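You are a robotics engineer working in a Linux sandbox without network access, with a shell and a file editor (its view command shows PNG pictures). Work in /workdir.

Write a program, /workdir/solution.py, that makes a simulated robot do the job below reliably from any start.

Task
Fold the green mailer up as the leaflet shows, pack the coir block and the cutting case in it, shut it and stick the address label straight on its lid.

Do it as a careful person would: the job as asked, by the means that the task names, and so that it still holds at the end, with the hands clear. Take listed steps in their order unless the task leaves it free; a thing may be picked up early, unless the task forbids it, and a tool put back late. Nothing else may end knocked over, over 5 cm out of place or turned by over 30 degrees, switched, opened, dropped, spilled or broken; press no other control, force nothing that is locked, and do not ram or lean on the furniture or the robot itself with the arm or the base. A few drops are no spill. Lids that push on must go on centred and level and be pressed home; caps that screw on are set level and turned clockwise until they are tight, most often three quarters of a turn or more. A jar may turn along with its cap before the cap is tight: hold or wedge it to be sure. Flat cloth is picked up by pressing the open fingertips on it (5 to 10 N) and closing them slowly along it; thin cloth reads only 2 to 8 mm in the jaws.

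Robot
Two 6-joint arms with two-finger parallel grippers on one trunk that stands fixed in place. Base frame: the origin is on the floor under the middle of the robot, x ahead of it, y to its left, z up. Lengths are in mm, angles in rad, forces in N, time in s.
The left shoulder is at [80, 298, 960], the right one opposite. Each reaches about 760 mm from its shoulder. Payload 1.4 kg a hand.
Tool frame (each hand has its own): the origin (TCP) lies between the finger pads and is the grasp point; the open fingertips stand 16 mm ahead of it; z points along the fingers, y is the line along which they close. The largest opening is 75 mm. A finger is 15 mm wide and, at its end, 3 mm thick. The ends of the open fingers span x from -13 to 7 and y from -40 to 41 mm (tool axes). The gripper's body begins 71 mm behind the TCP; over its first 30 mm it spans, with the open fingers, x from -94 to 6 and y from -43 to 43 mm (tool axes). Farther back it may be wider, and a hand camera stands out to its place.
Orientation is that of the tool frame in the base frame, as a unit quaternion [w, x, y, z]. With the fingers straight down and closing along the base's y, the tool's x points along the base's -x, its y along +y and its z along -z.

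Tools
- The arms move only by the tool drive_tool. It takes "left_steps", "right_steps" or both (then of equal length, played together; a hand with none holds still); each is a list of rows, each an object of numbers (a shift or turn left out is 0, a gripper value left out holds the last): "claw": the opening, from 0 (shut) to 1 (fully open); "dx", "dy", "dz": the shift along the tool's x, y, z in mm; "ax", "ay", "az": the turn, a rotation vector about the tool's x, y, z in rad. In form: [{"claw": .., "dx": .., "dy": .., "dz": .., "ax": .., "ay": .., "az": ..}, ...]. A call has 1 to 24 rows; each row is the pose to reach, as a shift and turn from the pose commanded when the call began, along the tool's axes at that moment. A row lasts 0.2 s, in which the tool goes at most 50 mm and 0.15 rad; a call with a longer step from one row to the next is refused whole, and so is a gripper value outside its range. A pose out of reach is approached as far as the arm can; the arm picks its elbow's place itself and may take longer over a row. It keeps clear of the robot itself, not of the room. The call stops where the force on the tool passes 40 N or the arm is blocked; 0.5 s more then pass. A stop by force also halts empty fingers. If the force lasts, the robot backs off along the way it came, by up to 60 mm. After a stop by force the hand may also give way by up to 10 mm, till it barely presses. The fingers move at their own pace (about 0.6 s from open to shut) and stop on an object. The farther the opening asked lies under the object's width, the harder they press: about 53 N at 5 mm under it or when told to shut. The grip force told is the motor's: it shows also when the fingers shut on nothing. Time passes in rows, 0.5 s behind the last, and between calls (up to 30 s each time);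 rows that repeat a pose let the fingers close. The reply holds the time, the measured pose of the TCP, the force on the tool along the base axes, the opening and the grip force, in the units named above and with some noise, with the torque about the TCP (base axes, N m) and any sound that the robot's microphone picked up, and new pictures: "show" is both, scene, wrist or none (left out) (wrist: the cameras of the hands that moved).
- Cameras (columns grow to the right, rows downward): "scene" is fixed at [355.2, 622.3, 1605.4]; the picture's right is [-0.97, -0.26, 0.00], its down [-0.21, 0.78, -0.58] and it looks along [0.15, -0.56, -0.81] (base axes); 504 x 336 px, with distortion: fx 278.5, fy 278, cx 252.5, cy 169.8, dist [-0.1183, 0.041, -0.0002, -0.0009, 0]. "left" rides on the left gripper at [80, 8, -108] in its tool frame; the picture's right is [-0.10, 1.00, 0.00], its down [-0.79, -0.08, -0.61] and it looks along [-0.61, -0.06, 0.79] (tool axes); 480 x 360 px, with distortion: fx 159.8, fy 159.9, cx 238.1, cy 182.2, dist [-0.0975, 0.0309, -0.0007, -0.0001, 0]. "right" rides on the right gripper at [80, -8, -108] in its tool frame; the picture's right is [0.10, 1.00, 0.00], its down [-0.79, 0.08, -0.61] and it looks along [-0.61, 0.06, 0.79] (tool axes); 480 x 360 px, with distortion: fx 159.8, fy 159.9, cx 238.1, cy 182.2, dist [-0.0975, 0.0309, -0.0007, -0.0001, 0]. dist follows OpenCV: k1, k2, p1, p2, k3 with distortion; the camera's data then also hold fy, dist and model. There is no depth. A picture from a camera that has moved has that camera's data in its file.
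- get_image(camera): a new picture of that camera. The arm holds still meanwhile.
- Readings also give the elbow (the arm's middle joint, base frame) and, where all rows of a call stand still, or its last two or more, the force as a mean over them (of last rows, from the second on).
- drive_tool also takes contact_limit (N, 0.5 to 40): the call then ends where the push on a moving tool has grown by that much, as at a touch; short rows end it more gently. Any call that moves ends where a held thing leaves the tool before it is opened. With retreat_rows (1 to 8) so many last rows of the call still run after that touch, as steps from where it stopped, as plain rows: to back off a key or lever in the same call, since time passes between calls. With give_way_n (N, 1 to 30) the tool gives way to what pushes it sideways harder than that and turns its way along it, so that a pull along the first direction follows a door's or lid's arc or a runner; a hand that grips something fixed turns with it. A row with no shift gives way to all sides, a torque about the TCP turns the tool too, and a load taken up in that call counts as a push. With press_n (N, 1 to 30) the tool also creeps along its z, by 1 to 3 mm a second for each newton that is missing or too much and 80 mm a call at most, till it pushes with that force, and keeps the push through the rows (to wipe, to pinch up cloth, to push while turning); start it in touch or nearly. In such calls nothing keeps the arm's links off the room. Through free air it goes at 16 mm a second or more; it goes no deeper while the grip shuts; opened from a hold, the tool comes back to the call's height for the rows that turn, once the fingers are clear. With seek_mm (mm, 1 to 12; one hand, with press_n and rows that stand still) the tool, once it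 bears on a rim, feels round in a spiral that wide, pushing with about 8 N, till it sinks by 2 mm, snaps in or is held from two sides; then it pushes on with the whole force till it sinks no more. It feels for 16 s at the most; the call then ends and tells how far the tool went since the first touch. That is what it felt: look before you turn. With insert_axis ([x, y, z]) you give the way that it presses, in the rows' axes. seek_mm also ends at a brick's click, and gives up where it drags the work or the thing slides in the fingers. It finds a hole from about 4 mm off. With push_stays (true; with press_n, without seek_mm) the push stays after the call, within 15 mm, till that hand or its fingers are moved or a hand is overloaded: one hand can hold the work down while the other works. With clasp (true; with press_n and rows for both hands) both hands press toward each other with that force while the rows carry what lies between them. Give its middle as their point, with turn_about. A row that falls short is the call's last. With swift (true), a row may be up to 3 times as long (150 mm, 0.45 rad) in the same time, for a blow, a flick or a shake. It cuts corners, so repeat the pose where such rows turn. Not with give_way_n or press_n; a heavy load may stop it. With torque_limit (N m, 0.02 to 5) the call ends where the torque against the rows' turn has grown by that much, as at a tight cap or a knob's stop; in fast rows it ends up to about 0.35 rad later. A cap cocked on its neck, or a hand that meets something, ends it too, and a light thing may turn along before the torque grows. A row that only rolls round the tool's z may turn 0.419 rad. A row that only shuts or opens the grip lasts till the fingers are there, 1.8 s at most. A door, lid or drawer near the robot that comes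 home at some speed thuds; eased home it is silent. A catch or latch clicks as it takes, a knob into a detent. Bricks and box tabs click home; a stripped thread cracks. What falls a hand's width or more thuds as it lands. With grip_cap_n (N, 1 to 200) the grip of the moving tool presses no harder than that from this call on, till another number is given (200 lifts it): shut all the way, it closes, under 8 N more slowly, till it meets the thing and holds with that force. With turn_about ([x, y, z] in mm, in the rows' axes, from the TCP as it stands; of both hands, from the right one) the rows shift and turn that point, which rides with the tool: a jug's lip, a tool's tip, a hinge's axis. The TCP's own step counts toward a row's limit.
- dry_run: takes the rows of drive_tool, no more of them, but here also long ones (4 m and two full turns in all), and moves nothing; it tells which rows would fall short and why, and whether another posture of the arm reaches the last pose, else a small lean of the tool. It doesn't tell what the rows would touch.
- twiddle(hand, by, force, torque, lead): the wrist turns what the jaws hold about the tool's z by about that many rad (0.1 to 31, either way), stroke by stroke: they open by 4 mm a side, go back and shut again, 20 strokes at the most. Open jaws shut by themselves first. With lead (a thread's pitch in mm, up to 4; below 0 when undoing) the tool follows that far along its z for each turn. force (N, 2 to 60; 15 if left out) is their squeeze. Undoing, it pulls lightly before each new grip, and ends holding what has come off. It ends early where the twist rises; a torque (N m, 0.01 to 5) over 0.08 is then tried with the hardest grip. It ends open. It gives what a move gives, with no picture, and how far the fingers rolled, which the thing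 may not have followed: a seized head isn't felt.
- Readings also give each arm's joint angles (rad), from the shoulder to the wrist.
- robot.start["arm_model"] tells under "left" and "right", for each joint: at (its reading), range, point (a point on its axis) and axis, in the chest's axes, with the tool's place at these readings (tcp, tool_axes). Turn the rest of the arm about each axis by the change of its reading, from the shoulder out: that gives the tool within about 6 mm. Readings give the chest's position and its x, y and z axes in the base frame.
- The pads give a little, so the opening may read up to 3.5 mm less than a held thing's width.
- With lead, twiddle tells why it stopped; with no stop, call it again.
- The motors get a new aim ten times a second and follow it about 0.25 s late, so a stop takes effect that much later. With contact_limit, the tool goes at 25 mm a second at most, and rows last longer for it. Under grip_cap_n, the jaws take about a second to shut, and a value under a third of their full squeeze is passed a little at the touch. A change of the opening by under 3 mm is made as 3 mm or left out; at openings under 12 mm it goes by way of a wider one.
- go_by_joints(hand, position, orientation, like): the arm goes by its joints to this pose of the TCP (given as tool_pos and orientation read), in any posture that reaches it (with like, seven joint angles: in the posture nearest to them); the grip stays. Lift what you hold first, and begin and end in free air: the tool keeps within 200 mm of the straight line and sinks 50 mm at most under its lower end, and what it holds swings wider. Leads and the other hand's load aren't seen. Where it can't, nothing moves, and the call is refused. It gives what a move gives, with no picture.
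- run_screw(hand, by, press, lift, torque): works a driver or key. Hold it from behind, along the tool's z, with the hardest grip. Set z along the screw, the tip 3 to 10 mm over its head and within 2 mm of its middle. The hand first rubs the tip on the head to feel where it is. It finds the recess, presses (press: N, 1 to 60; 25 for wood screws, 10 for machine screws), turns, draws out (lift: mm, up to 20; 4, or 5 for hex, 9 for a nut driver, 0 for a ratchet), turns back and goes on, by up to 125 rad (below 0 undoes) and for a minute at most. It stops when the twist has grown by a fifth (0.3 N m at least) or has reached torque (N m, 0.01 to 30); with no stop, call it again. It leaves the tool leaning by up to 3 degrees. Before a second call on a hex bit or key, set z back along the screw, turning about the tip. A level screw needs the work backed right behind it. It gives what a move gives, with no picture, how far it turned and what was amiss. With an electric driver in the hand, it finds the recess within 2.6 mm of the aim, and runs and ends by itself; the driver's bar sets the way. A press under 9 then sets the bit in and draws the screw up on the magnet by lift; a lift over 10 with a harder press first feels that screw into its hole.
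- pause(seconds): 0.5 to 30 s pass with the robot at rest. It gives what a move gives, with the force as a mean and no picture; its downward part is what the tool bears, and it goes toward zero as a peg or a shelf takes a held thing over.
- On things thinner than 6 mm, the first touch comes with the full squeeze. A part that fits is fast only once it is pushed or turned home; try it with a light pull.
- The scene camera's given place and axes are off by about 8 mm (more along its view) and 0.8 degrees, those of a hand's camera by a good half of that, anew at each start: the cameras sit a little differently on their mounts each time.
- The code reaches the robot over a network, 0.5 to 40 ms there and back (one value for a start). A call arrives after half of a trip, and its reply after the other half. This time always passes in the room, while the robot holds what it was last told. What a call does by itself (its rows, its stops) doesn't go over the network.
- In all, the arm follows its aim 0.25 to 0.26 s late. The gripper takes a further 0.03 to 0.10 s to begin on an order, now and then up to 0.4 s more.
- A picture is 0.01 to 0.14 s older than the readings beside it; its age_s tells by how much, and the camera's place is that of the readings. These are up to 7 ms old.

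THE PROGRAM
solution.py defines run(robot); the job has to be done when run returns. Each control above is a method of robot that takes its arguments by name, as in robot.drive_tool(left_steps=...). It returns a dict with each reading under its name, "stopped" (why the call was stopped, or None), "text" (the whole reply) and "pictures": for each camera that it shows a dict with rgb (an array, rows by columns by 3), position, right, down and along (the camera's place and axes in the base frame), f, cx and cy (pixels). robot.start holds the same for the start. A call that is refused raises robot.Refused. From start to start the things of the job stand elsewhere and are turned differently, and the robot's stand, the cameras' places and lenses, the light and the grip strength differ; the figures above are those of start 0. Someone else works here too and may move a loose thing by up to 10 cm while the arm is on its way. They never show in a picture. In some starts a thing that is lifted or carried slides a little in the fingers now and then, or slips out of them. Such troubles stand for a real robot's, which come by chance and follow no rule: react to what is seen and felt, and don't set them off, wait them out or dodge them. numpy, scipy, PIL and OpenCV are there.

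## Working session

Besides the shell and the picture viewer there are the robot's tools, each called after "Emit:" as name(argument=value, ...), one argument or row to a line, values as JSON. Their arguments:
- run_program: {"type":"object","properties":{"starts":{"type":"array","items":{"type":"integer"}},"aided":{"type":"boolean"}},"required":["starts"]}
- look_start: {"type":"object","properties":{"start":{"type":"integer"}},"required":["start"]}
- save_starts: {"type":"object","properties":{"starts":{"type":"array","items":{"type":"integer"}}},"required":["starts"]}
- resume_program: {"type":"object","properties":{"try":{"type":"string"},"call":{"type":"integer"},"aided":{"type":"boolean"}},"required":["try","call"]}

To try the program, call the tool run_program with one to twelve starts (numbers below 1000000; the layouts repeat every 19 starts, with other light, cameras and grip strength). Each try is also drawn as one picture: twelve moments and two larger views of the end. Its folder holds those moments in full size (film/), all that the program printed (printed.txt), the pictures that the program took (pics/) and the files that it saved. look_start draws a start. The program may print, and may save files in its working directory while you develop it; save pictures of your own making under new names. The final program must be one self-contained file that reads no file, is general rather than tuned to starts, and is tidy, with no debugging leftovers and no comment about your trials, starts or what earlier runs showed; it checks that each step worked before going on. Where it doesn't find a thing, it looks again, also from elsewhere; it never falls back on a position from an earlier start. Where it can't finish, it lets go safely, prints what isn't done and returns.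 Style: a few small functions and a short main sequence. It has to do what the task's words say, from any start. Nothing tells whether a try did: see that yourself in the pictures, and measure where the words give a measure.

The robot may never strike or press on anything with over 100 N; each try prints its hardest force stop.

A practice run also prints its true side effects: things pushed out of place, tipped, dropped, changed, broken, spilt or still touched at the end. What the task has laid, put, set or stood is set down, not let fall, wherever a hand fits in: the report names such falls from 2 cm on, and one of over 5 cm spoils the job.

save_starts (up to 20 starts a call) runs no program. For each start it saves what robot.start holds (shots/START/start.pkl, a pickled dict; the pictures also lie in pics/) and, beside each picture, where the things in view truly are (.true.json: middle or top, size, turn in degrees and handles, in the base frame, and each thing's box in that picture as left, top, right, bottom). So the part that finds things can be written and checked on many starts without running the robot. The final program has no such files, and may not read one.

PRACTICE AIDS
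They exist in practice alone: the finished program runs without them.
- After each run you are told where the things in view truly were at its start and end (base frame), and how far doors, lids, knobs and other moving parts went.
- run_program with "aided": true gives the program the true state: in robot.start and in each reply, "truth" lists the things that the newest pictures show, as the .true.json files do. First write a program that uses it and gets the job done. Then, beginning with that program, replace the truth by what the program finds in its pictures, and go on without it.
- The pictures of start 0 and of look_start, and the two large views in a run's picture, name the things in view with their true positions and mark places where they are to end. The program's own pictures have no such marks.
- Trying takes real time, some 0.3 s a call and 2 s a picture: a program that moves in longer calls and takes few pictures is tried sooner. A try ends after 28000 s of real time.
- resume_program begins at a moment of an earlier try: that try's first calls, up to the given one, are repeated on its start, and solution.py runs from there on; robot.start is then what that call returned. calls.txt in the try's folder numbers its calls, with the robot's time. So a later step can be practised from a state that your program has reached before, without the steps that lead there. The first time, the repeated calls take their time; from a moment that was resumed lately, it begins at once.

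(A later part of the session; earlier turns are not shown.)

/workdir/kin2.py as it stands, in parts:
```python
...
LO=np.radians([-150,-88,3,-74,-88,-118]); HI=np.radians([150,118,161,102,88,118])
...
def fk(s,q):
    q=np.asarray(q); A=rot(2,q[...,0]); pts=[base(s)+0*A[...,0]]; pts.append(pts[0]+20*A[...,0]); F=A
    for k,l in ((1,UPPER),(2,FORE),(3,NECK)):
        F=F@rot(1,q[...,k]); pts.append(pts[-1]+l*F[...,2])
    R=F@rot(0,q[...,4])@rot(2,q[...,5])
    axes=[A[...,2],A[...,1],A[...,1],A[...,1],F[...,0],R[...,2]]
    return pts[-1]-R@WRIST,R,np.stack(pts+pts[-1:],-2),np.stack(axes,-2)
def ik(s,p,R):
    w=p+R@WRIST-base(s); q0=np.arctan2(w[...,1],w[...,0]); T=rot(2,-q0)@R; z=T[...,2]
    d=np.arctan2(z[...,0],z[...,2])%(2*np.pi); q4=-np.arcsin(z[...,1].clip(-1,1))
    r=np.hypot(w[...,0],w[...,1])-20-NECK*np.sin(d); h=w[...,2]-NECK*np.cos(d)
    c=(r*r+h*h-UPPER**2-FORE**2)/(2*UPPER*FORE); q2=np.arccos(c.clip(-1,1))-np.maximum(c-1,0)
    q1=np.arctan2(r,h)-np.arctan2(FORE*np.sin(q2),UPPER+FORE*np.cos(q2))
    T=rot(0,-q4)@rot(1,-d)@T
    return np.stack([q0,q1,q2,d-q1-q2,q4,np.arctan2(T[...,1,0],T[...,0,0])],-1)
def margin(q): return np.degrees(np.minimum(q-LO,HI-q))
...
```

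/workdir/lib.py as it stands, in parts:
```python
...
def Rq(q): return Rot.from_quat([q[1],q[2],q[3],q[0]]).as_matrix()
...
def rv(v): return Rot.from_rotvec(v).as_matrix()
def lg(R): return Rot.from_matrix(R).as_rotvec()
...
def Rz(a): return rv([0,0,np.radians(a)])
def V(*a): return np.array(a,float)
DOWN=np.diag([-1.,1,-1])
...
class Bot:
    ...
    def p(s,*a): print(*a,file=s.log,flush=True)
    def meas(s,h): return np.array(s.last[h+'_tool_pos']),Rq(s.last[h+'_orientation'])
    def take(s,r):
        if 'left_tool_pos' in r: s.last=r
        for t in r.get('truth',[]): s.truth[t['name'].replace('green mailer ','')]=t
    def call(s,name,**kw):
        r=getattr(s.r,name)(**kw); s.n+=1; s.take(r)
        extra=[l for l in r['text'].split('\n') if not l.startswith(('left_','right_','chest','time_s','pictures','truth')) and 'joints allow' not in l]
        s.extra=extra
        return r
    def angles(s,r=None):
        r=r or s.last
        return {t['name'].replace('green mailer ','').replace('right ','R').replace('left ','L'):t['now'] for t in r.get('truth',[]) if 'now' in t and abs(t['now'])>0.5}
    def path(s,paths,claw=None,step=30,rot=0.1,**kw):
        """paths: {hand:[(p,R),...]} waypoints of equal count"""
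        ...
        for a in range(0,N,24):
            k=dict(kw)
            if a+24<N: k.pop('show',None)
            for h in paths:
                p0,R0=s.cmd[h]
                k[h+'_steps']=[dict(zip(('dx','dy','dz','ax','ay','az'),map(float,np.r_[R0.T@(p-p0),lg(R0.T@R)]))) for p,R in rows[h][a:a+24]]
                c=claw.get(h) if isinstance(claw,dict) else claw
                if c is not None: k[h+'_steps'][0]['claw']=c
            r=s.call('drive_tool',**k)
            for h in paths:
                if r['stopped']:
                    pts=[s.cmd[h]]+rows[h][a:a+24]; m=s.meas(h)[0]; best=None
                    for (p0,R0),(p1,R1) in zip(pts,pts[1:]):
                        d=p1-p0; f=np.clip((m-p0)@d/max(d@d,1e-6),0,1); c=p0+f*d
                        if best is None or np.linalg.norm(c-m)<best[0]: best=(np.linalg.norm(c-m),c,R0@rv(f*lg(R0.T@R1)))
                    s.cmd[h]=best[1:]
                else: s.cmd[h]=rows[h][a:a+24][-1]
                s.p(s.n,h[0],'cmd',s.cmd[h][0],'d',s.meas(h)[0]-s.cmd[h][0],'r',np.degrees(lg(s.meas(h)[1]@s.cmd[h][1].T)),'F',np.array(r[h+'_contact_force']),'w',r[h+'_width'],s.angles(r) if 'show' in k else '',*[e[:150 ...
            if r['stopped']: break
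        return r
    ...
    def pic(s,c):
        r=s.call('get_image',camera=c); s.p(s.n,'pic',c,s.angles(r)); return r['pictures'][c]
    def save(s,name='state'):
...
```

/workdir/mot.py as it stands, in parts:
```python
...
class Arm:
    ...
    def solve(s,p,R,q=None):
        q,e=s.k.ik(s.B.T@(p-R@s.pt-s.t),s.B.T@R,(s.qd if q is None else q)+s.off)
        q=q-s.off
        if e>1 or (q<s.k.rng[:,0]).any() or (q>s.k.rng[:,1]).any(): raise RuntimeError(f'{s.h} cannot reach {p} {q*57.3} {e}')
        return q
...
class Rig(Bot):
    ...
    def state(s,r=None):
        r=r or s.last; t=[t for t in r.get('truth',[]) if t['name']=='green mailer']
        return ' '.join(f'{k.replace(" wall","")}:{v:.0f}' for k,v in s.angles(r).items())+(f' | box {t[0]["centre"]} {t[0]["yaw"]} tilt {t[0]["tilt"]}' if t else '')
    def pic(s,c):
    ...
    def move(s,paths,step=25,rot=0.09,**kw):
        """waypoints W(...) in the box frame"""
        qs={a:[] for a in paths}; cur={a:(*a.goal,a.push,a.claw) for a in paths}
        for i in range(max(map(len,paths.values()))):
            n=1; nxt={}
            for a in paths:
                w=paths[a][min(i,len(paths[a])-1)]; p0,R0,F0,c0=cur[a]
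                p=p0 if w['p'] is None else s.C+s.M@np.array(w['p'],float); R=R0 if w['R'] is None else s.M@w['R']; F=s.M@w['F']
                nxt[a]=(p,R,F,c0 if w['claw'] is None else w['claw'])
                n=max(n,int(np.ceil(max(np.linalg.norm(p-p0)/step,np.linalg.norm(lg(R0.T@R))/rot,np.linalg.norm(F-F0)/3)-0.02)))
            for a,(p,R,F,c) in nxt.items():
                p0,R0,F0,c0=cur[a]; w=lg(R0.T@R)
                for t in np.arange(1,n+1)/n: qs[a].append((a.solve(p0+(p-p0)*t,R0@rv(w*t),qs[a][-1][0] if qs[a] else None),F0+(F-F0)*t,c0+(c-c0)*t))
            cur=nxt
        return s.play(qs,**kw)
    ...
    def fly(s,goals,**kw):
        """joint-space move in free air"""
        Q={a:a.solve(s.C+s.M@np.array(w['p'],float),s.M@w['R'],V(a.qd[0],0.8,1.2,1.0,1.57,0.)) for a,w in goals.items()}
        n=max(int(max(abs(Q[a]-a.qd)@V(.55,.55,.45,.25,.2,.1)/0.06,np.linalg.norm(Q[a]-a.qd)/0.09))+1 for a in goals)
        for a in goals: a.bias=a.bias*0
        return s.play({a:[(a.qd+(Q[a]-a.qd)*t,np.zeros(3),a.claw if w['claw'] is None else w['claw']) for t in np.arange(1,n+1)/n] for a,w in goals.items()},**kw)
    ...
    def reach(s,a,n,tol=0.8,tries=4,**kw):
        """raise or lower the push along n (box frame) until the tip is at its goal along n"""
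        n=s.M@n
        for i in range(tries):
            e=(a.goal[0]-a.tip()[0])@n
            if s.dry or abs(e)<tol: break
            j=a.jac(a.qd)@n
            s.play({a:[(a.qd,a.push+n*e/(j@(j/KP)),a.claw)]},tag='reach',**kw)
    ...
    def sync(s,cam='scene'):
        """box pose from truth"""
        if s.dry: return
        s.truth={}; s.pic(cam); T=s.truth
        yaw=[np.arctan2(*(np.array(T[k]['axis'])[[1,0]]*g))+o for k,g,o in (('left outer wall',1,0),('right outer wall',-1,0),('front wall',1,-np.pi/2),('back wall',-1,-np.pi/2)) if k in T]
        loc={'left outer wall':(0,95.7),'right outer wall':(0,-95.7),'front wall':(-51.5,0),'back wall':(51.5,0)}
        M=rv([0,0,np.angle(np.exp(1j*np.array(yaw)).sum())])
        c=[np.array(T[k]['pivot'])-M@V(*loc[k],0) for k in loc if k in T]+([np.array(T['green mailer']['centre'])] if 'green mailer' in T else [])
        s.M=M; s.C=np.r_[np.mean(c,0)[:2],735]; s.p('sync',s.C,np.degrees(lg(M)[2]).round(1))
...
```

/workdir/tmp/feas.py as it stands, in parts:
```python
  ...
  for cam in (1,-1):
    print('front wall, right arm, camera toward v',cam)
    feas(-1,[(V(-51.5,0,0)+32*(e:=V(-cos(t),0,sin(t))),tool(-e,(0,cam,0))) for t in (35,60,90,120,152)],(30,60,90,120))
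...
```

```bash
cd /workdir
cat > mot2.py <<'E'
from kin2 import *
LAG=V(4,14,10,11,8,9)/1000
KP=V(80,80,80,10,10,10)*1000
TIP=V(0,0,16); X,Y,Z=np.eye(3)
sin=lambda a: np.sin(np.radians(a)); cos=lambda a: np.cos(np.radians(a))
norm=np.linalg.norm
def unit(v): return np.array(v,float)/norm(v)
def tool(z,x):
    z=unit(z); x=unit(np.array(x,float)-z*(np.array(x,float)@z)); return np.array([x,np.cross(z,x),z]).T
def aim(lu=0,lv=0,yaw=0): return rv(np.radians([-lv,lu,0]))@Rz(yaw)@DOWN
def W(p=None,R=None,F=(0,0,0),gap=None): return dict(p=p,R=R,F=np.array(F,float),gap=gap)
class Arm:
    def __init__(s,h,st):
        s.h=h; s.s=1 if h=='left' else -1; s.off=np.zeros(6); s.B=np.eye(3); s.t=np.zeros(3); s.read(st)
        s.qc=s.q.copy(); s.qd=s.q.copy(); s.dir=np.zeros(6); s.push=np.zeros(3); s.gap=75.
    def read(s,r):
        s.q=ik(s.s,np.array(r[s.h+'_tool_pos']),Rq(r[s.h+'_orientation'])); s.width=r[s.h+'_width']; s.F=np.array(r[s.h+'_contact_force'])
    def tip(s,q=None):
        p,R=fk(s.s,(s.q if q is None else q)+s.off)[:2]; return s.B@(p+R@TIP)+s.t,s.B@R
    @property
    def goal(s): return s.tip(s.qd)
    def joints(s,p,R): return ik(s.s,(p-R@TIP-s.t)@s.B,s.B.T@R)-s.off
    def solve(s,p,R):
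        q=s.joints(p,R)
        if margin(q).min()<0 and not Rig.dry: raise RuntimeError(f'{s.h} cannot reach {p} {q*57.3}')
        return q
    def jac(s,q):
        p,R,P,A=fk(s.s,q); return np.cross(A,p+R@TIP-P)
    def felt(s): return np.linalg.lstsq(s.jac(s.q)/KP[:,None],s.qc-LAG*s.dir-s.q,rcond=None)[0]
class Rig(Bot):
    M=np.eye(3); C=np.zeros(3); dry=None; holder=None
    def __init__(s,robot):
        super().__init__(robot); s.A={h:Arm(h,robot.start) for h in('left','right')}; s.L,s.R=s.A['left'],s.A['right']
    def take(s,r):
        super().take(r)
        if hasattr(s,'A') and 'left_tool_pos' in r:
            for a in s.A.values(): a.read(r)
    def play(s,qs,tag='',**kw):
        """qs: {arm:[(q,F,gap)...]}"""
        rows={}
        for a,Q in qs.items():
            rows[a]=[]
            for q,F,gap in Q:
                a.dir=np.clip(a.dir+(q-a.qd)/0.002,-1,1); a.qd=q; a.push=F; a.gap=gap
                rows[a].append((np.clip(q+LAG*a.dir+a.jac(q)@F/KP,LO+.01,HI-.01),gap))
        if s.dry: return s.dry(s,qs,tag)
        fine={a:[] for a in qs}; prev={a:a.qc for a in qs}
        for i in range(len(next(iter(qs.values())))):
            n=1
            for a in qs:
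                (p0,R0),(p1,R1)=fk(a.s,prev[a])[:2],fk(a.s,rows[a][i][0])[:2]
                n=max(n,int(max(norm(p1-p0)/46,norm(lg(R0.T@R1))/0.14))+1)
            for a in qs:
                q,c=rows[a][i]; fine[a]+=[(prev[a]+(q-prev[a])*(j+1)/n,c) for j in range(n)]; prev[a]=q
        rows=fine; N=len(next(iter(rows.values())))
        for i0 in range(0,N,24):
            k=dict(kw)
            if i0+24<N: k.pop('show',None)
            for a in qs:
                p0,R0=fk(a.s,a.qc)[:2]; k[a.h+'_steps']=[]
                for qc,gap in rows[a][i0:i0+24]:
                    p,R=fk(a.s,qc)[:2]; a.qc=qc
                    k[a.h+'_steps'].append(dict(zip(('dx','dy','dz','ax','ay','az','claw'),map(float,np.r_[R0.T@(p-p0),lg(R0.T@R),gap/75]))))
            r=s.call('drive_tool',**k)
            if r['stopped'] or i0+24>=N:
                for a in qs:
                    p,R=a.tip(); g=a.goal
                    if tag or r['stopped'] or s.extra: s.p(s.n,tag,a.h[0],s.loc(g[0]).round().astype(int),'d',(s.M.T@(p-g[0])).round().astype(int),'f',s.M.T@a.felt(),'w',round(a.width),*[e[:150] for e in s.extra])
                if 'show' in k: s.p('   ',s.state())
            if r['stopped']: raise RuntimeError(r['stopped'])
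        return r
    def state(s,r=None):
        r=r or s.last; t=[t for t in r.get('truth',[]) if t['name']=='green mailer']
        return ' '.join(f'{k.replace(" wall","")}:{v:.0f}' for k,v in s.angles(r).items())+(f' | box {np.array(t[0]["centre"]).astype(int)} {t[0]["yaw"]+90} tilt {t[0]["tilt"]}' if t else '')
    def pic(s,c):
        if s.dry: return
        r=s.call('get_image',camera=c); s.p(s.n,'pic',c,s.state(r)); return r['pictures'][c]
    def pause(s,t):
        if not s.dry: s.call('pause',seconds=t)
    def loc(s,p): return s.M.T@(p-s.C)
    def P(s,*a): return s.C+s.M@V(*a)
    def move(s,paths,step=25,rot=0.09,**kw):
        """waypoints W(...) in the box frame"""
        h=s.holder
        if h is not None and h not in paths:
            (a,ws),=paths.items(); paths={a:ws,h:[W(F=s.press-0.7*w['F']*(1,1,0)) for w in ws]}
        qs={a:[] for a in paths}; cur={a:(*a.goal,a.push,a.gap) for a in paths}
        for i in range(max(map(len,paths.values()))):
            n=1; nxt={}
            for a in paths:
                w=paths[a][min(i,len(paths[a])-1)]; p0,R0,F0,c0=cur[a]
                p=p0 if w['p'] is None else s.C+s.M@np.array(w['p'],float); R=R0 if w['R'] is None else s.M@w['R']; F=s.M@w['F']
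                nxt[a]=(p,R,F,c0 if w['gap'] is None else w['gap'])
                n=max(n,int(np.ceil(max(norm(p-p0)/step,norm(lg(R0.T@R))/rot,norm(F-F0)/3,abs(nxt[a][3]-c0)/20)-0.02)))
            for a,(p,R,F,c) in nxt.items():
                p0,R0,F0,c0=cur[a]; w=lg(R0.T@R)
                for t in np.arange(1,n+1)/n: qs[a].append((a.solve(p0+(p-p0)*t,R0@rv(w*t)),F0+(F-F0)*t,c0+(c-c0)*t))
            cur=nxt
        return s.play(qs,**kw)
    def go(s,a,*ws,**kw): return s.move({a:list(ws)},**kw)
    def fly(s,goals,**kw):
        """joint-space move in free air"""
        Q={a:a.solve(s.C+s.M@np.array(w['p'],float),s.M@w['R']) for a,w in goals.items()}
        n=max(int(max(abs(Q[a]-a.qd)@V(.55,.55,.45,.25,.2,.1)/0.07,norm(Q[a]-a.qd)/0.11))+1 for a in goals)
        return s.play({a:[(a.qd+(Q[a]-a.qd)*t,np.zeros(3),a.gap if w['gap'] is None else w['gap']) for t in np.arange(1,n+1)/n] for a,w in goals.items()},**kw)
    def here(s,a): return s.loc(a.goal[0])
    def back(s,a,d,**kw):
        """draw back along the tool"""
        return s.go(a,W(),W(s.here(a)-d*(s.M.T@a.goal[1])[:,2]),**kw)
    def hold(s,a,p,R,F=15,**kw):
        s.holder=None; s.go(a,W(V(*p,30),R,gap=0),W((*p,3)),W(F=(0,0,-F)),**kw); s.holder=a; s.press=V(0,0,-F)
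    def unhold(s,d=70,**kw):
        a,s.holder=s.holder,None; s.go(a,W(),W(s.here(a)+(0,0,d)),**kw)
    def reach(s,a,n,tol=0.8,tries=4,most=3,**kw):
        """raise or lower the push along n (box frame) until the tip is at its goal along n"""
        nb=s.M@n
        for i in range(tries):
            e=(a.goal[0]-a.tip()[0])@nb
            if s.dry or abs(e)<tol: break
            j=a.jac(a.qd)@nb
            s.go(a,W(F=s.M.T@a.push+n*np.clip(e/(j@(j/KP)),-most,most)),**kw)
    def save(s,name='state'):
        if s.dry: return
        pickle.dump(({h:a.__dict__ for h,a in s.A.items()},s.n,s.truth,s.M,s.C,s.holder and s.holder.h,getattr(s,'press',None)),open(name+'.pkl','wb')); s.p('SAVED',name,s.n)
    def load(s,f):
        A,s.n,s.truth,s.M,s.C,h,s.press=pickle.load(open(f,'rb')); s.holder=s.A.get(h)
        for h in A: s.A[h].__dict__.update(A[h])
    def sync(s,*cams,dry=None):
        """box pose from truth"""
        if s.dry:
            if dry: s.C=V(*dry[:2],735); s.M=Rz(dry[2])
            return
        s.truth={}
        for c in cams or('scene',): s.pic(c)
        T=s.truth
        yaw=[np.arctan2(*(np.array(T[k]['axis'])[[1,0]]*g))+o for k,g,o in (('left outer wall',1,0),('right outer wall',-1,0),('front wall',1,-np.pi/2),('back wall',-1,-np.pi/2)) if k in T]
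        loc={'left outer wall':(0,95.7),'right outer wall':(0,-95.7),'front wall':(-51.5,0),'back wall':(51.5,0)}
        M=rv([0,0,np.angle(np.exp(1j*np.array(yaw)).sum())])
        c=[np.array(T[k]['pivot'])-M@V(*loc[k],0) for k in loc if k in T]+([np.array(T['green mailer']['centre'])] if 'green mailer' in T else [])
        s.M=M; s.C=np.r_[np.mean(c,0)[:2],735]; s.p('sync',s.C,np.degrees(lg(M)[2]).round(1))
def start0(b):
    b.L.off=V(-16.1,2.2,-2.5,26.6,-42.9,73.8)/1000; b.R.off=V(-4.1,11.3,-6.8,32,21.9,40.5)/1000
    for a,x in ((b.L,V(5.4,-2.5,-1.3,3.9,2.8,0.2)),(b.R,V(2.3,1.3,-0.3,-4,0,4.2))):
        a.B=rv(x[3:]/1000); a.t=V(463,121,735)+x[:3]-a.B@V(463,121,735)
    b.M=Rz(7.6); b.C=V(463,121,735)
E
cat > dry.py <<'E'
#!/usr/bin/env python3
"""offline check of solution.py: joint margins, hand-hand and hand-table clearance, hand vs folded mailer (b.ang)"""
import sys,pickle,os,runpy
sys.path.insert(0,'/workdir')
from mot2 import *
from box import panels
from scipy.spatial import ConvexHull
def box(x,y,h): return np.array([(a,b,16-c) for a in x for b in y for c in h],float)
NAMES='tip+ fin+ tip- fin- plate motor cam stalk wrist fore'.split()
def parts(w):
    out=[]
    for g in (1,-1):
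        f=lambda h,x,t: box((x,5),(g*w/2,g*(w/2+t)),(h,))
        out+=[np.vstack([f(0,-6,2.5),f(22,-24,5.5)]),np.vstack([f(22,-24,5.5),f(45,-48,15),f(65,-72,23),f(77,-95,23)])]
    return out+[box((-98,6),(-43,43),(77,100)),box((-72,-16),(-28,28),(100,225)),box((65,100),(-18,18),(112,152)),box((-16,70),(-5,5),(130,140))]
def dense(H):
    i,j=np.triu_indices(len(H),1); return np.vstack([H[i]+(H[j]-H[i])*t for t in (0,.2,.4,.6,.8,1)])
def hand(a,q,gap):
    p,R,P,A=fk(a.s,q+a.off); Hs=[p+H@R.T for H in parts(gap)]
    cube=lambda c,r: c+r*np.array([(x,y,z) for x in(-1,1) for y in(-1,1) for z in(-1,1)])
    Hs+=[np.vstack([cube(P[4]+A[4]*40,26),cube(P[4]+A[4]*62,26)]),np.vstack([cube(P[3],28),cube(P[2],28)])]
    return [H@a.B.T+a.t for H in Hs]
def dist(Xp,H):
    E=ConvexHull(H).equations; return (Xp@E[:,:3].T+E[:,3]).max(1).min()
def gap(A,B):
    Xp=np.vstack([dense(H) for H in A]); return min(dist(Xp,H) for H in B)
def dry(s,qs,tag):
    N=len(next(iter(qs.values()))); g=1e9; low={a:1e9 for a in qs}; mar={a:(1e9,0) for a in qs}; hit={a:(99,'') for a in qs}
    ang=getattr(s,'ang',None)
    if ang is not None: PP={k:s.C+v@s.M.T for k,v in panels(ang,fill=True).items() if k not in getattr(s,'skip',())}
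    for i in list(range(0,N,2))+[N-1]:
        st={a:(qs[a][i][0],qs[a][i][2]) if a in qs else (a.qd,a.gap) for a in s.A.values()}
        H={a:hand(a,*st[a]) for a in st}; g=min(g,gap(H[s.L],H[s.R]),gap(H[s.R],H[s.L]))
        for a in qs:
            low[a]=min(low[a],min(h[:,2].min() for h in H[a][4:])-735)
            m=margin(st[a][0]); mar[a]=min(mar[a],(m.min(),m.argmin()))
            if ang is not None:
                for n,h in zip(NAMES,H[a]):
                    E=ConvexHull(h).equations
                    for k,v in PP.items():
                        if v[:,2].max()>742: hit[a]=min(hit[a],((v@E[:,:3].T+E[:,3]).max(1).min()-1.5,n+'/'+k))
    for a in qs: a.q=a.qd
    print(f'{tag:8s} gap {g:4.0f}',*[f'| {a.h[0]} {s.here(a).round().astype(int)} low {low[a]:.0f} mar {mar[a][0]:.0f}(j{mar[a][1]})'+(f' near {hit[a][0]:.0f} {hit[a][1]}' if hit[a][0]<15 else '') for a in qs])
class Fake: start=pickle.load(open('/workdir/shots/0/start.pkl','rb'))
if __name__=='__main__':
    Rig.dry=staticmethod(dry); os.chdir('/workdir/tmp'); runpy.run_path('/workdir/solution.py')['run'](Fake())
E
cat > box.py <<'E'
from lib import *
import cv2
def sym(h): return h+[(u,-v) for u,v in h[::-1]]
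def symu(h): return h+[(-u,v) for u,v in h[::-1]]
EAR=[(54.5,92.4),(108,92.4),(106.3,116),(92.3,140),(58,140),(55,136)]
# name: parent, point on hinge, axis, outline
PAN={'floor':(None,(0,0),(0,1),sym([(-51.5,95.7),(51.5,95.7)])),
 'front':('floor',(-51.5,0),(0,1),sym([(-98.6,0.1),(-103.4,8.5),(-110,10.5),(-110,93),(-51.5,93)])),
 'back':('floor',(51.5,0),(0,-1),sym([(51.5,93),(110.8,93)])),
 'lid':('back',(110.8,0),(0,-1),sym([(110.8,85),(210.2,85)])),
 'flap':('lid',(210.2,0),(0,-1),sym([(210.2,80),(241.7,80),(250.7,77.6),(258.6,71),(262.8,60)]))}
for n,s in (('L',1),('R',-1)):
    for k,par,v,o in (('fear','front',92.4,[(-u,v) for u,v in EAR]),('bear','back',92.4,EAR),('outer','floor',95.7,symu([(53,95.7),(53,154.8)])),
        ('top',n+'outer',154.8,symu([(50,154.8),(49.2,161.7)])),('inner',n+'top',161.7,symu([(49.2,161.7),(46,219),(9,219),(9,222)])),
        ('wing','lid',85,[(112,85),(118.6,103.4),(131.7,118.3),(154.3,134.3),(186,134.3),(203,85)])):
        PAN[n+k]=(par,(0,s*v),(s,0),[(u,s*v) for u,v in o])
def frames(ang):
    T={None:(np.eye(3),np.zeros(3))}
    for k,(par,o,ax,_) in PAN.items():
        R,t=T[par]; o=V(*o,1.5); Q=rv(V(*ax,0)*np.radians(ang.get(k,0))); T[k]=(R@Q,t+R@(o-Q@o))
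    return T
def filled(o,d=5):
    o=np.array(o,np.float32); u,v=np.meshgrid(np.arange(o[:,0].min(),o[:,0].max(),d*2),np.arange(o[:,1].min(),o[:,1].max(),d*2))
    P=[p for p in zip(u.ravel(),v.ravel()) if cv2.pointPolygonTest(o,(float(p[0]),float(p[1])),False)>=0]
    for a,b in zip(o,np.roll(o,-1,0)): P+=list(np.linspace(a,b,int(np.linalg.norm(b-a)/d)+2))
    return np.array(P)
FILL={k:filled(p[3]) for k,p in PAN.items()}
def panels(ang,fill=False):
    T=frames(ang); out={}
    for k,p in PAN.items():
        o=FILL[k] if fill else np.array(p[3],float); out[k]=np.c_[o,np.full(len(o),1.5)]@T[k][0].T+T[k][1]
    return out
E
cat > steps.py <<'E'
from mot2 import *
def turn(b,C,yaw,N=6):
    """two fingertips press on the flat blank and carry it"""
    d=(yaw-np.degrees(lg(b.M)[2])+180)%360-180; C=V(*C,735); C0=b.C; M0=b.M; b.M=np.eye(3); paths={}
    for a in (b.L,b.R):
        R=aim(-20,20*a.s,-30*a.s); P=[(C-C0)*t+Rz(d*(t-.5))@V(0,85*a.s,0)+(0,0,3) for t in np.linspace(0,1,7)]
        F=[unit(q-p)*0.4*N-Z*N for p,q in zip(P,P[1:])]
        paths[a]=[W(P[0]+60*Z,R,gap=0),W(P[0]),W(F=-Z*N),W(F=F[0])]+[W(p,F=f) for p,f in zip(P[1:],F)]+[W(F=F[-1]),W(F=-Z*N),W(),W(P[-1]+80*Z)]
    b.fly({a:p[0] for a,p in paths.items()}); b.move({a:p[1:] for a,p in paths.items()},step=12,tag='turn')
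    b.C=C; b.M=Rz(d)@M0
def pry(b,a,edge,out,lever,R,N,T,ang,hold=4,gap=26):
    """lift an edge that lies on the table with the pad of the outer finger"""
    out=V(*out); ax=np.cross(out,Z); H=V(*edge,0)-out*lever; g=np.sign(R[:,1]@out); off=lambda R:-g*R[:,1]*gap/2; e=V(*edge,0.5)
    b.go(a,W(e+out*8+25*Z+off(R),R,gap=gap),W(e+out*6+5*Z+off(R)),W(e+out*6+off(R),F=-2*Z),step=12,tag='down')
    b.go(a,W(e+off(R),F=-Z),W(F=-out*3-Z),W(F=-out*N-Z),W(F=-out*N-.5*Z),step=3,tag='in')
    e=e+out*((b.loc(a.tip()[0])-off(R)-e)@out)
    arc=lambda t,T: W(H+(Q:=rv(ax*np.radians(t)))@(e-H)+off(R),F=Q@(-out*N+Z*T))
    b.go(a,arc(ang*.12,T*.6),arc(ang*.3,T),step=2.5,tag='arc',show='wrist')
    b.go(a,arc(ang*.65,T),arc(ang,T),step=4,tag='arc',show='wrist')
    b.pause(hold)
    w=arc(ang*.45,0); b.go(a,w,W(),W(w['p']+out*25),step=8,tag='off',show='wrist')
E
cat > solution.py <<'E'
import sys
sys.path.insert(0,'/workdir')
from steps import *
def run(robot):
    b=Rig(robot); start0(b); L,R=b.L,b.R
    turn(b,(450,70),50); b.sync()
    b.save('s0')
    b.fly({R:W((-120,-25,70),aim(-15,0,90),gap=26),L:W((63,-25,70),aim(10,15,90))})
    b.hold(L,(63,-25),aim(10,15,90),tag='hold')
    pry(b,R,(-110,-25),(-1,0,0),161.5,aim(-15,0,90),7,2.2,24)
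    b.save()
E
./dry.py
```

```text
         gap   49 | l [31 79 63] low 114 mar 9(j3) | r [-31 -79  63] low 114 mar 18(j3)
turn     gap   49 | l [-44  28  83] low 54 mar 50(j2) | r [  18 -130   83] low 54 mar 64(j3)
         gap   14 | r [-120  -25   70] low 132 mar 20(j5) | l [ 63 -25  70] low 111 mar -44(j5)
hold     gap  108 | l [ 63 -25   3] low 44 mar -44(j5)
down     gap   98 | r [-103  -25    4] low 67 mar 20(j5) | l [ 63 -25   3] low 44 mar -44(j5)
in       gap   96 | r [-97 -25   4] low 67 mar 20(j5) | l [ 63 -25   3] low 44 mar -44(j5)
arc      gap   89 | r [-96 -25  24] low 69 mar 20(j5) | l [ 63 -25   3] low 44 mar -44(j5)
arc      gap   80 | r [-83 -25  70] low 91 mar 20(j5) | l [ 63 -25   3] low 44 mar -44(j5)
off      gap   82 | r [-119  -25   34] low 97 mar 20(j5) | l [ 63 -25   3] low 44 mar -44(j5)
```

```bash
cd /workdir && sed -i 's/aim(10,15,90)/aim(10,15,-90)/g' solution.py && ./dry.py | tail -6
```

```text
hold     gap  109 | l [ 63 -25   3] low 67 mar 41(j3)
down     gap  102 | r [-103  -25    4] low 67 mar 20(j5) | l [ 63 -25   3] low 67 mar 48(j3)
in       gap   98 | r [-97 -25   4] low 67 mar 20(j5) | l [ 63 -25   3] low 67 mar 48(j3)
arc      gap   97 | r [-96 -25  24] low 69 mar 20(j5) | l [ 63 -25   3] low 67 mar 48(j3)
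arc      gap   80 | r [-83 -25  70] low 91 mar 20(j5) | l [ 63 -25   3] low 67 mar 48(j3)
off      gap   81 | r [-119  -25   34] low 97 mar 20(j5) | l [ 63 -25   3] low 67 mar 48(j3)
```

Emit:
run_program(
  starts=[0],
  aided=true,
)

```text
start 0: the program crashed; ended at 25 s after 9 calls; force stops 0; side effects: swap box back is still touched; picture: runs/023_start0/film.png
truly, at the start (base frame, mm): green mailer middle [463.0, 121.0, 736.0], turned -82.0 degrees; coir block middle [461.0, 426.0, 743.0], turned -86.0 degrees; green mailer inside top [467.0, 121.0, 738.0], turned -82.0 degrees; cutting case middle [566.0, 416.0, 743.0], turned 76.0 degrees; address label middle [530.0, -239.0, 810.0], turned -115.0 degrees; green mailer right front ear middle [399.0, -3.0, 736.0], turned to -0.0 degrees (shut 90.0, open 0.0); green mailer front wall middle [383.0, 110.0, 736.0], turned to 0.0 degrees (shut 90.0, open 0.0); green mailer right outer wall middle [480.0, -3.0, 736.0], turned to -0.0 degrees (shut 90.0, open 0.0); green mailer left front ear middle [369.0, 224.0, 736.0], turned to -0.0 degrees (shut 90.0, open 0.0); green mailer right wall top middle [484.0, -36.0, 736.0], turned to -0.0 degrees (shut 90.0, open 0.0); green mailer right inner wall middle [488.0, -68.0, 736.0], turned to -0.0 degrees (shut 90.0, open 0.0); green mailer left wall top middle [442.0, 278.0, 736.0], turned to -0.0 degrees (shut 90.0, open 0.0); green mailer left inner wall middle [438.0, 310.0, 736.0], turned to -0.0 degrees (shut 90.0, open 0.0); green mailer left outer wall middle [446.0, 245.0, 736.0], turned to -0.0 degrees (shut 90.0, open 0.0); green mailer right back ear middle [557.0, 18.0, 736.0], turned to 0.0 degrees (shut 90.0, open 0.0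); green mailer left back ear middle [527.0, 245.0, 736.0], turned to 0.0 degrees (shut 90.0, open 0.0)
truly, at the end (base frame, mm): green mailer middle [453.0, 87.0, 737.0], turned -59.0 degrees; coir block middle [461.0, 426.0, 743.0], turned -86.0 degrees; green mailer inside top [457.0, 89.0, 738.0], turned -59.0 degrees; cutting case middle [566.0, 416.0, 743.0], turned 76.0 degrees; address label middle [530.0, -239.0, 810.0], turned -115.0 degrees; green mailer back wall middle [523.0, 129.0, 736.0], turned to 0.0 degrees (shut 90.0, open 0.0); green mailer front wall middle [384.0, 46.0, 737.0], turned to -0.1 degrees (shut 90.0, open 0.0); green mailer lid middle [591.0, 170.0, 737.0], turned to 0.0 degrees (shut 90.0, open 0.0); green mailer right back ear middle [581.0, 30.0, 737.0], turned to 0.0 degrees (shut 90.0, open 0.0); green mailer right outer wall middle [518.0, -20.0, 737.0], turned to 0.0 degrees (shut 90.0, open 0.0); green mailer right lid wing middle [646.0, 80.0, 737.0], turned to 0.0 degrees (shut 90.0, open 0.0); green mailer right front ear middle [445.0, -52.0, 737.0], turned to 0.0 degrees (shut 90.0, open 0.0); green mailer left back ear middle [462.0, 227.0, 737.0], turned to 0.0 degrees (shut 90.0, open 0.0); green mailer left outer wall middle [388.0, 195.0, 737.0], turned to 0.0 degrees (shut 90.0, open 0.0); green mailer right wall top middle [535.0, -48.0, 737.0], turned to -0.0 degrees (shut 90.0, open 0.0); green mailer left lid wing middle [536.0, 261.0, 737.0], turned to 0.0 degrees (shut 90.0, open 0.0)
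truly, parts that move: green mailer right front ear turns from 90 (shut) to 0 (open) degrees: -0 at the start, -0 to -0 on the way, 0 at the end; green mailer front wall turns from 90 (shut) to 0 (open) degrees: 0 at the start, -0.1 to 0.1 on the way, -0.1 at the end; green mailer right outer wall turns from 90 (shut) to 0 (open) degrees: -0 at the start, -0 to -0 on the way, 0 at the end; green mailer left front ear turns from 90 (shut) to 0 (open) degrees: -0 at the start, -0 to -0 on the way, 0 at the end; green mailer right wall top turns from 90 (shut) to 0 (open) degrees: -0 at the start, -0 to -0 on the way, -0 at the end; green mailer right inner wall turns from 90 (shut) to 0 (open) degrees: -0 at the start, -0 to -0 on the way, -0 at the end; green mailer left wall top turns from 90 (shut) to 0 (open) degrees: -0 at the start, -0 to -0 on the way, -0 at the end; green mailer left inner wall turns from 90 (shut) to 0 (open) degrees: -0 at the start, -0 to -0 on the way, -0 at the end
Traceback (most recent call last):
  File "solution.py", line 10, in run
    pry(b,R,(-110,-25),(-1,0,0),161.5,aim(-15,0,90),7,2.2,24)
    ~~~^^^^^^^^^^^^^^^^^^^^^^^^^^^^^^^^^^^^^^^^^^^^^^^^^^^^^^
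  File "/workdir/steps.py", line 18, in pry
    b.go(a,arc(ang*.12,T*.6),arc(ang*.3,T),step=2.5,tag='arc',show='wrist')
    ~~~~^^^^^^^^^^^^^^^^^^^^^^^^^^^^^^^^^^^^^^^^^^^^^^^^^^^^^^^^^^^^^^^^^^^
  File "/workdir/mot2.py", line 100, in go
    def go(s,a,*ws,**kw): return s.move({a:list(ws)},**kw)
                                 ~~~~~~^^^^^^^^^^^^^^^^^^^
  File "/workdir/mot2.py", line 99, in move
    return s.play(qs,**kw)
           ~~~~~~^^^^^^^^^
  File "/workdir/mot2.py", line 70, in play
    if r['stopped']: raise RuntimeError(r['stopped'])
                     ^^^^^^^^^^^^^^^^^^^^^^^^^^^^^^^^
RuntimeError: stopped in row 21 (left hand): the arm was blocked (hand on something outside); the commanded pose is now the measured one
```

```bash
cd /workdir && ./ll
```

```text
/workdir/runs/023_start0
3 turn l [-44 28 83] d [1 5 -1] f [0. -1.1 -0.3] w 0
3 turn r [18 -130 83] d [0 0 -3] f [0.2 -0.5 0.7] w 0
4 pic scene | box [453 87 737] 31.0 tilt 0
sync [452.8 87.2 735. ] 31.2
SAVED s0 4
6 hold l [63 -25 3] d [1 3 -3] f [-0.2 -0. -14.1] w 0
7 down r [-103 -25 4] d [-3 0 0] f [0.7 -0.2 -2.5] w 26
7 down l [63 -25 3] d [0 2 -3] f [-0.2 -0. -14.1] w 0
8 in r [-97 -25 4] d [47 9 22] f [0.4 -0.4 1.2] w 26
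8 in l [63 -25 3] d [-3 2 -3] f [-4.9 0. -14.1] w 0
9 arc r [-49 -25 18] d [52 10 26] f [-2.6 -0.3 3.5] w 26 stops so far: 1 stopped in row 21 (left hand): the arm was blocked (hand on something outside); the commanded pose is now the measured one
9 arc l [63 -25 3] d [0 0 1] f [-5.3 -0.1 -15.2] w 0 stops so far: 1 stopped in row 21 (left hand): the arm was blocked (hand on something outside); the commanded pose is now the measured one
 | box [453 87 737] 31.0 tilt 0
```

```bash
cd /workdir && cut -c1-200 runs/023_start0/calls.txt; grep -l blocked runs/*/log.txt; grep -h -B2 blocked runs/01[789]*/log.txt runs/02[012]*/log.txt | cut -c1-200; ls runs/023_start0/film
```

```text
1 3.1 s drive_tool
2 8.5 s drive_tool
3 10.4 s drive_tool
4 10.4 s get_image
5 14.8 s drive_tool
6 17.1 s drive_tool
7 19.1 s drive_tool
8 20.8 s drive_tool
9 25.4 s drive_tool
runs/020_start0/log.txt
runs/023_start0/log.txt
6 hold r [35  0  3] d [-2.1  0.9  1.7] f [  0.3  -0.5 -22.7] w 0.0 stops so far: 1 stopped in row 16 (right hand): the arm was blocked (hand on something outside); the commanded pose is now the measur
00_0s.png
01_0s.png
02_8s.png
03_8s.png
04_10s.png
05_10s.png
06_17s.png
07_17s.png
08_25s.png
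09_25s.png
10_25s.png
11_25s.png
```

View /workdir/runs/023_start0/film.png

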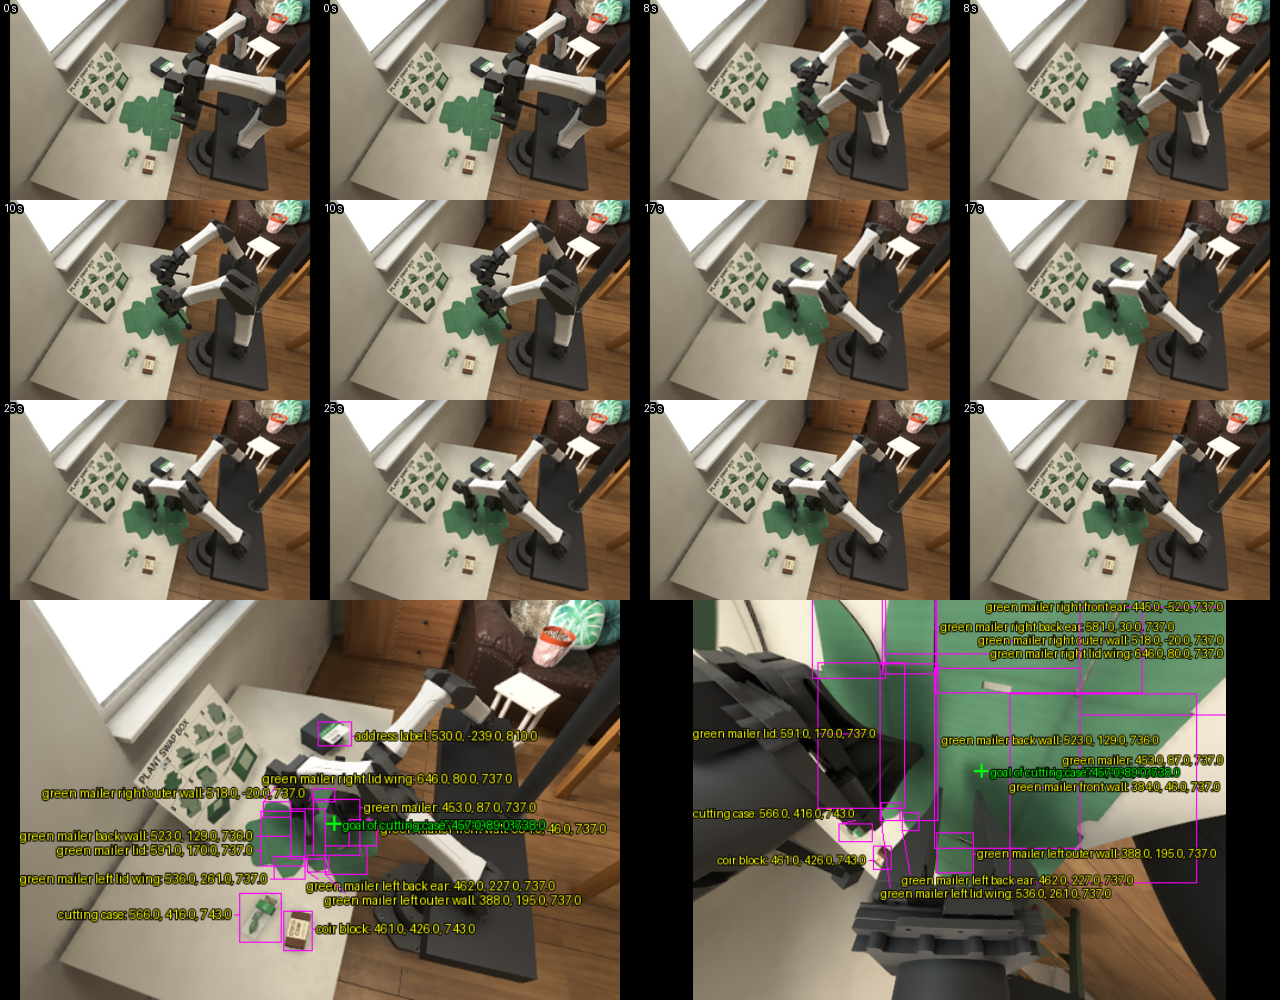

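```bash
cd /workdir && python3 -c "
from mot2 import *
class F: start=pickle.load(open('shots/0/start.pkl','rb'))
import os; os.chdir('tmp')
b=Rig(F()); start0(b); b.M=Rz(31.2); b.C=V(452.8,87.2,735)
def off(a,p,R,Fv):
    q=a.solve(b.P(*p),b.M@R); dq=a.jac(q)@(b.M@V(*Fv))/KP; p0,R0=fk(a.s,q)[:2]; p1,R1=fk(a.s,q+dq)[:2]
    print(np.degrees(dq),'Nm',dq*KP/1000,norm(p1-p0).round(),np.degrees(norm(lg(R0.T@R1))).round())
off(b.L,(63,-25,3),aim(10,15,-90),(-4.9,0,-15))
off(b.L,(63,-25,3),aim(10,15,-90),(-5.3,0,-15.5))
b.M=Rz(2.3); b.C=V(444,103,735)
off(b.R,(35,0,3),aim(-15,-22),(0,0,-22.7))
off(b.R,(35,0,3),aim(-15,-22),(0,2.5,-16))
"; grep -h ' hold' runs/01[1-9]*/log.txt runs/02[012]*/log.txt | cut -c1-130 | sort | uniq | head -20
```

```text
[-1.4  5.6  3.3  4.3  0.7 -0.4] Nm [-2.   7.9  4.6  0.7  0.1 -0.1] 81.0 13.0
[-1.6  5.8  3.4  4.6  0.9 -0.5] Nm [-2.2  8.2  4.8  0.8  0.2 -0.1] 85.0 14.0
[ 0.   9.2  5.2 10.9  6.6 -2.3] Nm [ 0.  12.8  7.3  1.9  1.1 -0.4] 165.0 26.0
[ 0.8  6.2  3.3  5.7  2.8 -1. ] Nm [ 1.1  8.7  4.7  1.   0.5 -0.2] 106.0 15.0
6 hold r [  0 -80   3] d [-6.3 -2.3 -5.1] f [  0.1  -0.2 -19. ] w 0.0
6 hold r [ 20 -80   3] d [-6.5 -2.3 -5.7] f [  0.   -0.3 -18.9] w 0.0
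6 hold r [ 35 -80   3] d [-7.1 -2.7 -5.9] f [  0.   -0.2 -19. ] w 0.0
6 hold r [ 40 -80   3] d [-10.5  -4.2  -9. ] f [ -0.1  -0.6 -23.6] w 0.0
6 hold r [35  0  3] d [-2.1  0.9  1.7] f [  0.3  -0.5 -22.7] w 0.0 stops so far: 1 stopped in row 16 (right hand): the arm was blo
6 hold r [35  0  3] d [-4.7  0.7 -3.5] f [  0.1   2.2 -15.3] F [ 2.3 -2.2 18.3] w 0.0
6 hold r [35  0  3] d [-5.6  1.2 -3.3] f [ -0.    2.  -15.2] F [ 2.4 -1.6 18.7] w 0.0
```

```bash
cd /workdir
python3 - <<'E'
import re
s=open('/workdir/mot2.py').read()
s=s.replace("""        h=s.holder
        if h is not None and h not in paths:
            (a,ws),=paths.items(); paths={a:ws,h:[W(F=s.press-0.7*w['F']*(1,1,0)) for w in ws]}
""","")
s=s.replace("""    def hold(s,a,p,R,F=15,**kw):
        s.holder=None; s.go(a,W(V(*p,30),R,gap=0),W((*p,3)),W(F=(0,0,-F)),**kw); s.holder=a; s.press=V(0,0,-F)
    def unhold(s,d=70,**kw):
        a,s.holder=s.holder,None; s.go(a,W(),W(s.here(a)+(0,0,d)),**kw)
""","""    def hold(s,a,p,R,side=(0,0),F=14,**kw):
        s.go(a,W(V(*p,30),R,gap=0),W((*p,3))); s.go(a,W(F=(0,0,-F)),W(F=(*side,-F)),**kw)
    def unhold(s,a,d=70,**kw):
        s.go(a,W(F=a.push*Z),W(),W(s.here(a)+(0,0,d)),**kw)
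""")
open('/workdir/mot2.py','w').write(s)
E
cat > steps.py <<'E'
from mot2 import *
def turn(b,C,yaw,N=10):
    """two fingertips press on the flat blank and carry it"""
    d=(yaw-np.degrees(lg(b.M)[2])+180)%360-180; C=V(*C,735); C0=b.C; M0=b.M; b.M=np.eye(3); paths={}
    for a in (b.L,b.R):
        R=aim(-20,20*a.s,-30*a.s); P=[(C-C0)*t+Rz(d*(t-.5))@V(0,85*a.s,0)+(0,0,3) for t in np.linspace(0,1,7)]
        F=[unit(q-p)*0.36*N-Z*N for p,q in zip(P,P[1:])]
        paths[a]=[W(P[0]+60*Z,R,gap=0),W(P[0]),W(F=-Z*N),W(F=F[0])]+[W(p,F=f) for p,f in zip(P[1:],F)]+[W(F=-Z*N),W(),W(P[-1]+80*Z)]
    b.fly({a:p[0] for a,p in paths.items()})
    b.move({a:p[1:3] for a,p in paths.items()},tag='press')
    b.move({a:p[3:-3] for a,p in paths.items()},step=12,tag='turn')
    b.move({a:p[-3:] for a,p in paths.items()})
    b.C=C; b.M=Rz(d)@M0
def swing(H,out,t):
    """point on a hinge, flat direction of the panel, angle -> along the panel, normal towards its inner face"""
    out=V(*out); return out*cos(t)+Z*sin(t),Z*cos(t)-out*sin(t)
def peg(H,out,length,t,slope,M,depth=14):
    """waypoint of a shut fingertip under a panel at angle t"""
    e,n=swing(H,out,t); r=length-depth
    return W(V(*H,1.5)+e*r-n*(4+depth*np.tan(np.radians(max(slope-t,0)))),F=n*M/r*1000)
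def front(b):
    L,R=b.L,b.R; v=55; P=aim(-50,0,90); H=aim(5,15,-90)
    b.fly({R:W((-150,v,60),P,gap=0),L:W((63,v-20,70),H,gap=0)})
    b.hold(L,(63,v-20),H,(-1,0),tag='hold')
    arc=lambda t,M=.33: peg((51.5,v),-X,161.5,t,48,M)
    b.go(R,W((-135,v,-25)),W((-96,v,-25)),tag='under',show='wrist')
    b.go(R,arc(0,0),*[arc(t) for t in (8,20,32,45)],step=12,tag='floor',show='wrist'); b.pause(4)
    b.go(R,*[arc(t,0) for t in (32,20,8)],W((-96,v,-25)),tag='down',show='wrist')
    b.unhold(L,50); b.hold(L,(30,v-20),H,(-3,0),tag='hold')
    arc=lambda t,M=.3: peg((-51.5,v),-X,58.5,t,48,M)
    b.go(R,arc(0,0),*[arc(t) for t in (10,25,45)],step=6,tag='f45',show='wrist')
    b.go(R,*[arc(t) for t in (60,75,90,105)],step=6,tag='f105',show='wrist')
    b.go(R,*[arc(t) for t in (120,135,152)],step=6,tag='f152')
    b.reach(R,swing(0,-X,152)[1],tag='reach'); b.pause(5); b.pic('right')
    b.go(R,*[arc(t,.3*(t-90)/62) for t in (135,115,90)],W((-75,v,50)),W((-90,v,110)),step=12,tag='off',show='wrist')
    b.unhold(L,110)
def back(b,t0):
    L,R=b.L,b.R
    def grip(t,F=0,out=0,gap=None):
        e,n=swing(0,X,t); d=unit(e+Y); return W(V(51.5,48,1.5)+e*178+d*out,tool(-d,e-Y),F=F*n,gap=gap)
    H=aim(-8,0,90)
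    b.fly({R:W((0,-30,110),H,gap=0)}); b.hold(R,(0,-30),H,(1,0),tag='hold')
    w=grip(t0+10,out=70,gap=40); b.fly({L:w})
    b.go(L,grip(t0,out=65),grip(t0),tag='grasp',show='wrist'); b.go(L,W(gap=0),W(),W(),tag='shut')
    b.go(L,*[grip(t,1.6) for t in np.arange(t0+10,96,10)],grip(96,1.6),tag='b96',show='both')
    b.unhold(R,110); b.fly({R:W((-200,-60,170),aim(-30,0,45))})
    def down(t,N): w=grip(t); w['F']=-Z*N; return w
    b.go(L,*[down(t,3) for t in (96,105,115,125,135,148)],tag='b148',show='both'); b.pause(5)
    b.go(L,*[down(t,1) for t in (135,120,105,89)],tag='b89'); b.go(L,W(gap=40),W(),grip(89,out=70),tag='off',show='both')
E
cat > solution.py <<'E'
import sys
sys.path.insert(0,'/workdir')
from steps import *
def run(robot):
    b=Rig(robot); start0(b); L,R=b.L,b.R
    turn(b,(403,80),45); b.sync()
    b.save('s0')
    front(b); b.sync()
    b.save('s1'); b.ang=dict(front=88)
    back(b,23 if b.dry else b.truth['back wall']['now'])
    b.save()
E
./dry.py
```

```text
         gap   50 | l [27 81 63] low 114 mar 9(j3) | r [-27 -81  63] low 114 mar 18(j3)
press    gap   50 | l [27 81  3] low 54 mar 67(j2) | r [-27 -81   3] low 54 mar 70(j1)
turn     gap   48 | l [-87  40   3] low 54 mar 38(j2) | r [ -33 -122    3] low 54 mar 70(j1)
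         gap   50 | l [-87  40  83] low 54 mar 38(j2) | r [ -33 -122   83] low 54 mar 69(j3)
         gap   23 | r [-150   55   60] low 71 mar 21(j2) | l [63 35 70] low 135 mar 45(j2)
         gap  128 | l [63 35  3] low 72 mar 58(j3)
hold     gap  128 | l [63 35  3] low 72 mar 67(j3)
under    gap  112 | r [-96  55 -25] low -8 mar 22(j2)
floor    gap   61 | r [-56  55 102] low -1 mar 31(j3)
down     gap   67 | r [-96  55 -25] low -8 mar 30(j3)
         gap  112 | l [63 35 53] low 72 mar 58(j3)
         gap   92 | l [30 35  3] low 72 mar 61(j3)
hold     gap   92 | l [30 35  3] low 72 mar 64(j2)
f45      gap   74 | r [-86  55  30] low -5 mar 31(j3)
f105     gap   34 | r [-44  55  46] low 49 mar 36(j2)
f152     gap   25 | r [-14  55  26] low 42 mar 39(j5)
off      gap   26 | r [-90  55 110] low 47 mar 35(j2)
         gap   60 | l [ 30  35 113] low 72 mar 48(j3)
         gap  -15 | r [  0 -30 110] low 126 mar 29(j3)
         gap  -16 | r [  0 -30   3] low 73 mar 31(j5) near 12 plate/front
hold     gap   -6 | r [  0 -30   3] low 73 mar 31(j5) near 12 plate/front
         gap   -4 | l [242  97 125] low 81 mar -2(j3)
grasp    gap  147 | l [215  48  71] low 26 mar -14(j3)
shut     gap  148 | l [215  48  71] low 26 mar -0(j5)
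b96      gap   22 | l [ 33  48 179] low 40 mar -40(j5)
         gap   -5 | r [  0 -30 113] low 73 mar 28(j3) near 12 plate/front
         gap    2 | r [-200  -60  170] low 190 mar 30(j3)
b148     gap   24 | l [-99  48  96] low 51 mar -45(j5)
b89      gap   22 | l [ 55  48 179] low 63 mar -45(j5)
off      gap  127 | l [ 55  97 229] low 164 mar -38(j5)
```

```bash
cd /workdir && sed -i 's/tool(-d,e-Y)/tool(-d,Y-e)/; s/    b.fly({R:W((0,-30,110),H,gap=0)}); b.hold/    b.fly({L:grip(60,out=90,gap=40)}); b.fly({R:W((0,-30,110),H,gap=0)}); b.hold/' steps.py && ./dry.py | tail -14
```

```text
         gap   60 | l [ 30  35 113] low 72 mar 48(j3)
         gap   78 | l [172 112 211] low 184 mar 25(j3)
         gap  101 | r [  0 -30 110] low 126 mar 29(j3)
         gap   99 | r [  0 -30   3] low 73 mar 31(j5) near 12 plate/front
hold     gap  128 | r [  0 -30   3] low 73 mar 31(j5) near 12 plate/front
         gap  130 | l [232 102 124] low 114 mar -29(j3)
grasp    gap   98 | l [193  60  73] low 53 mar -41(j3)
shut     gap   98 | l [193  60  73] low 53 mar -18(j3)
b96      gap    6 | l [ 33  48 179] low 71 mar -4(j3)
         gap   -9 | r [  0 -30 113] low 73 mar 28(j3) near 12 plate/front
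         gap   -6 | r [-200  -60  170] low 190 mar 30(j3)
b148     gap   18 | l [-99  48  96] low 85 mar 28(j2)
b89      gap   18 | l [ 55  48 179] low 97 mar 28(j2)
off      gap  120 | l [ 55  97 229] low 188 mar 45(j2)
```

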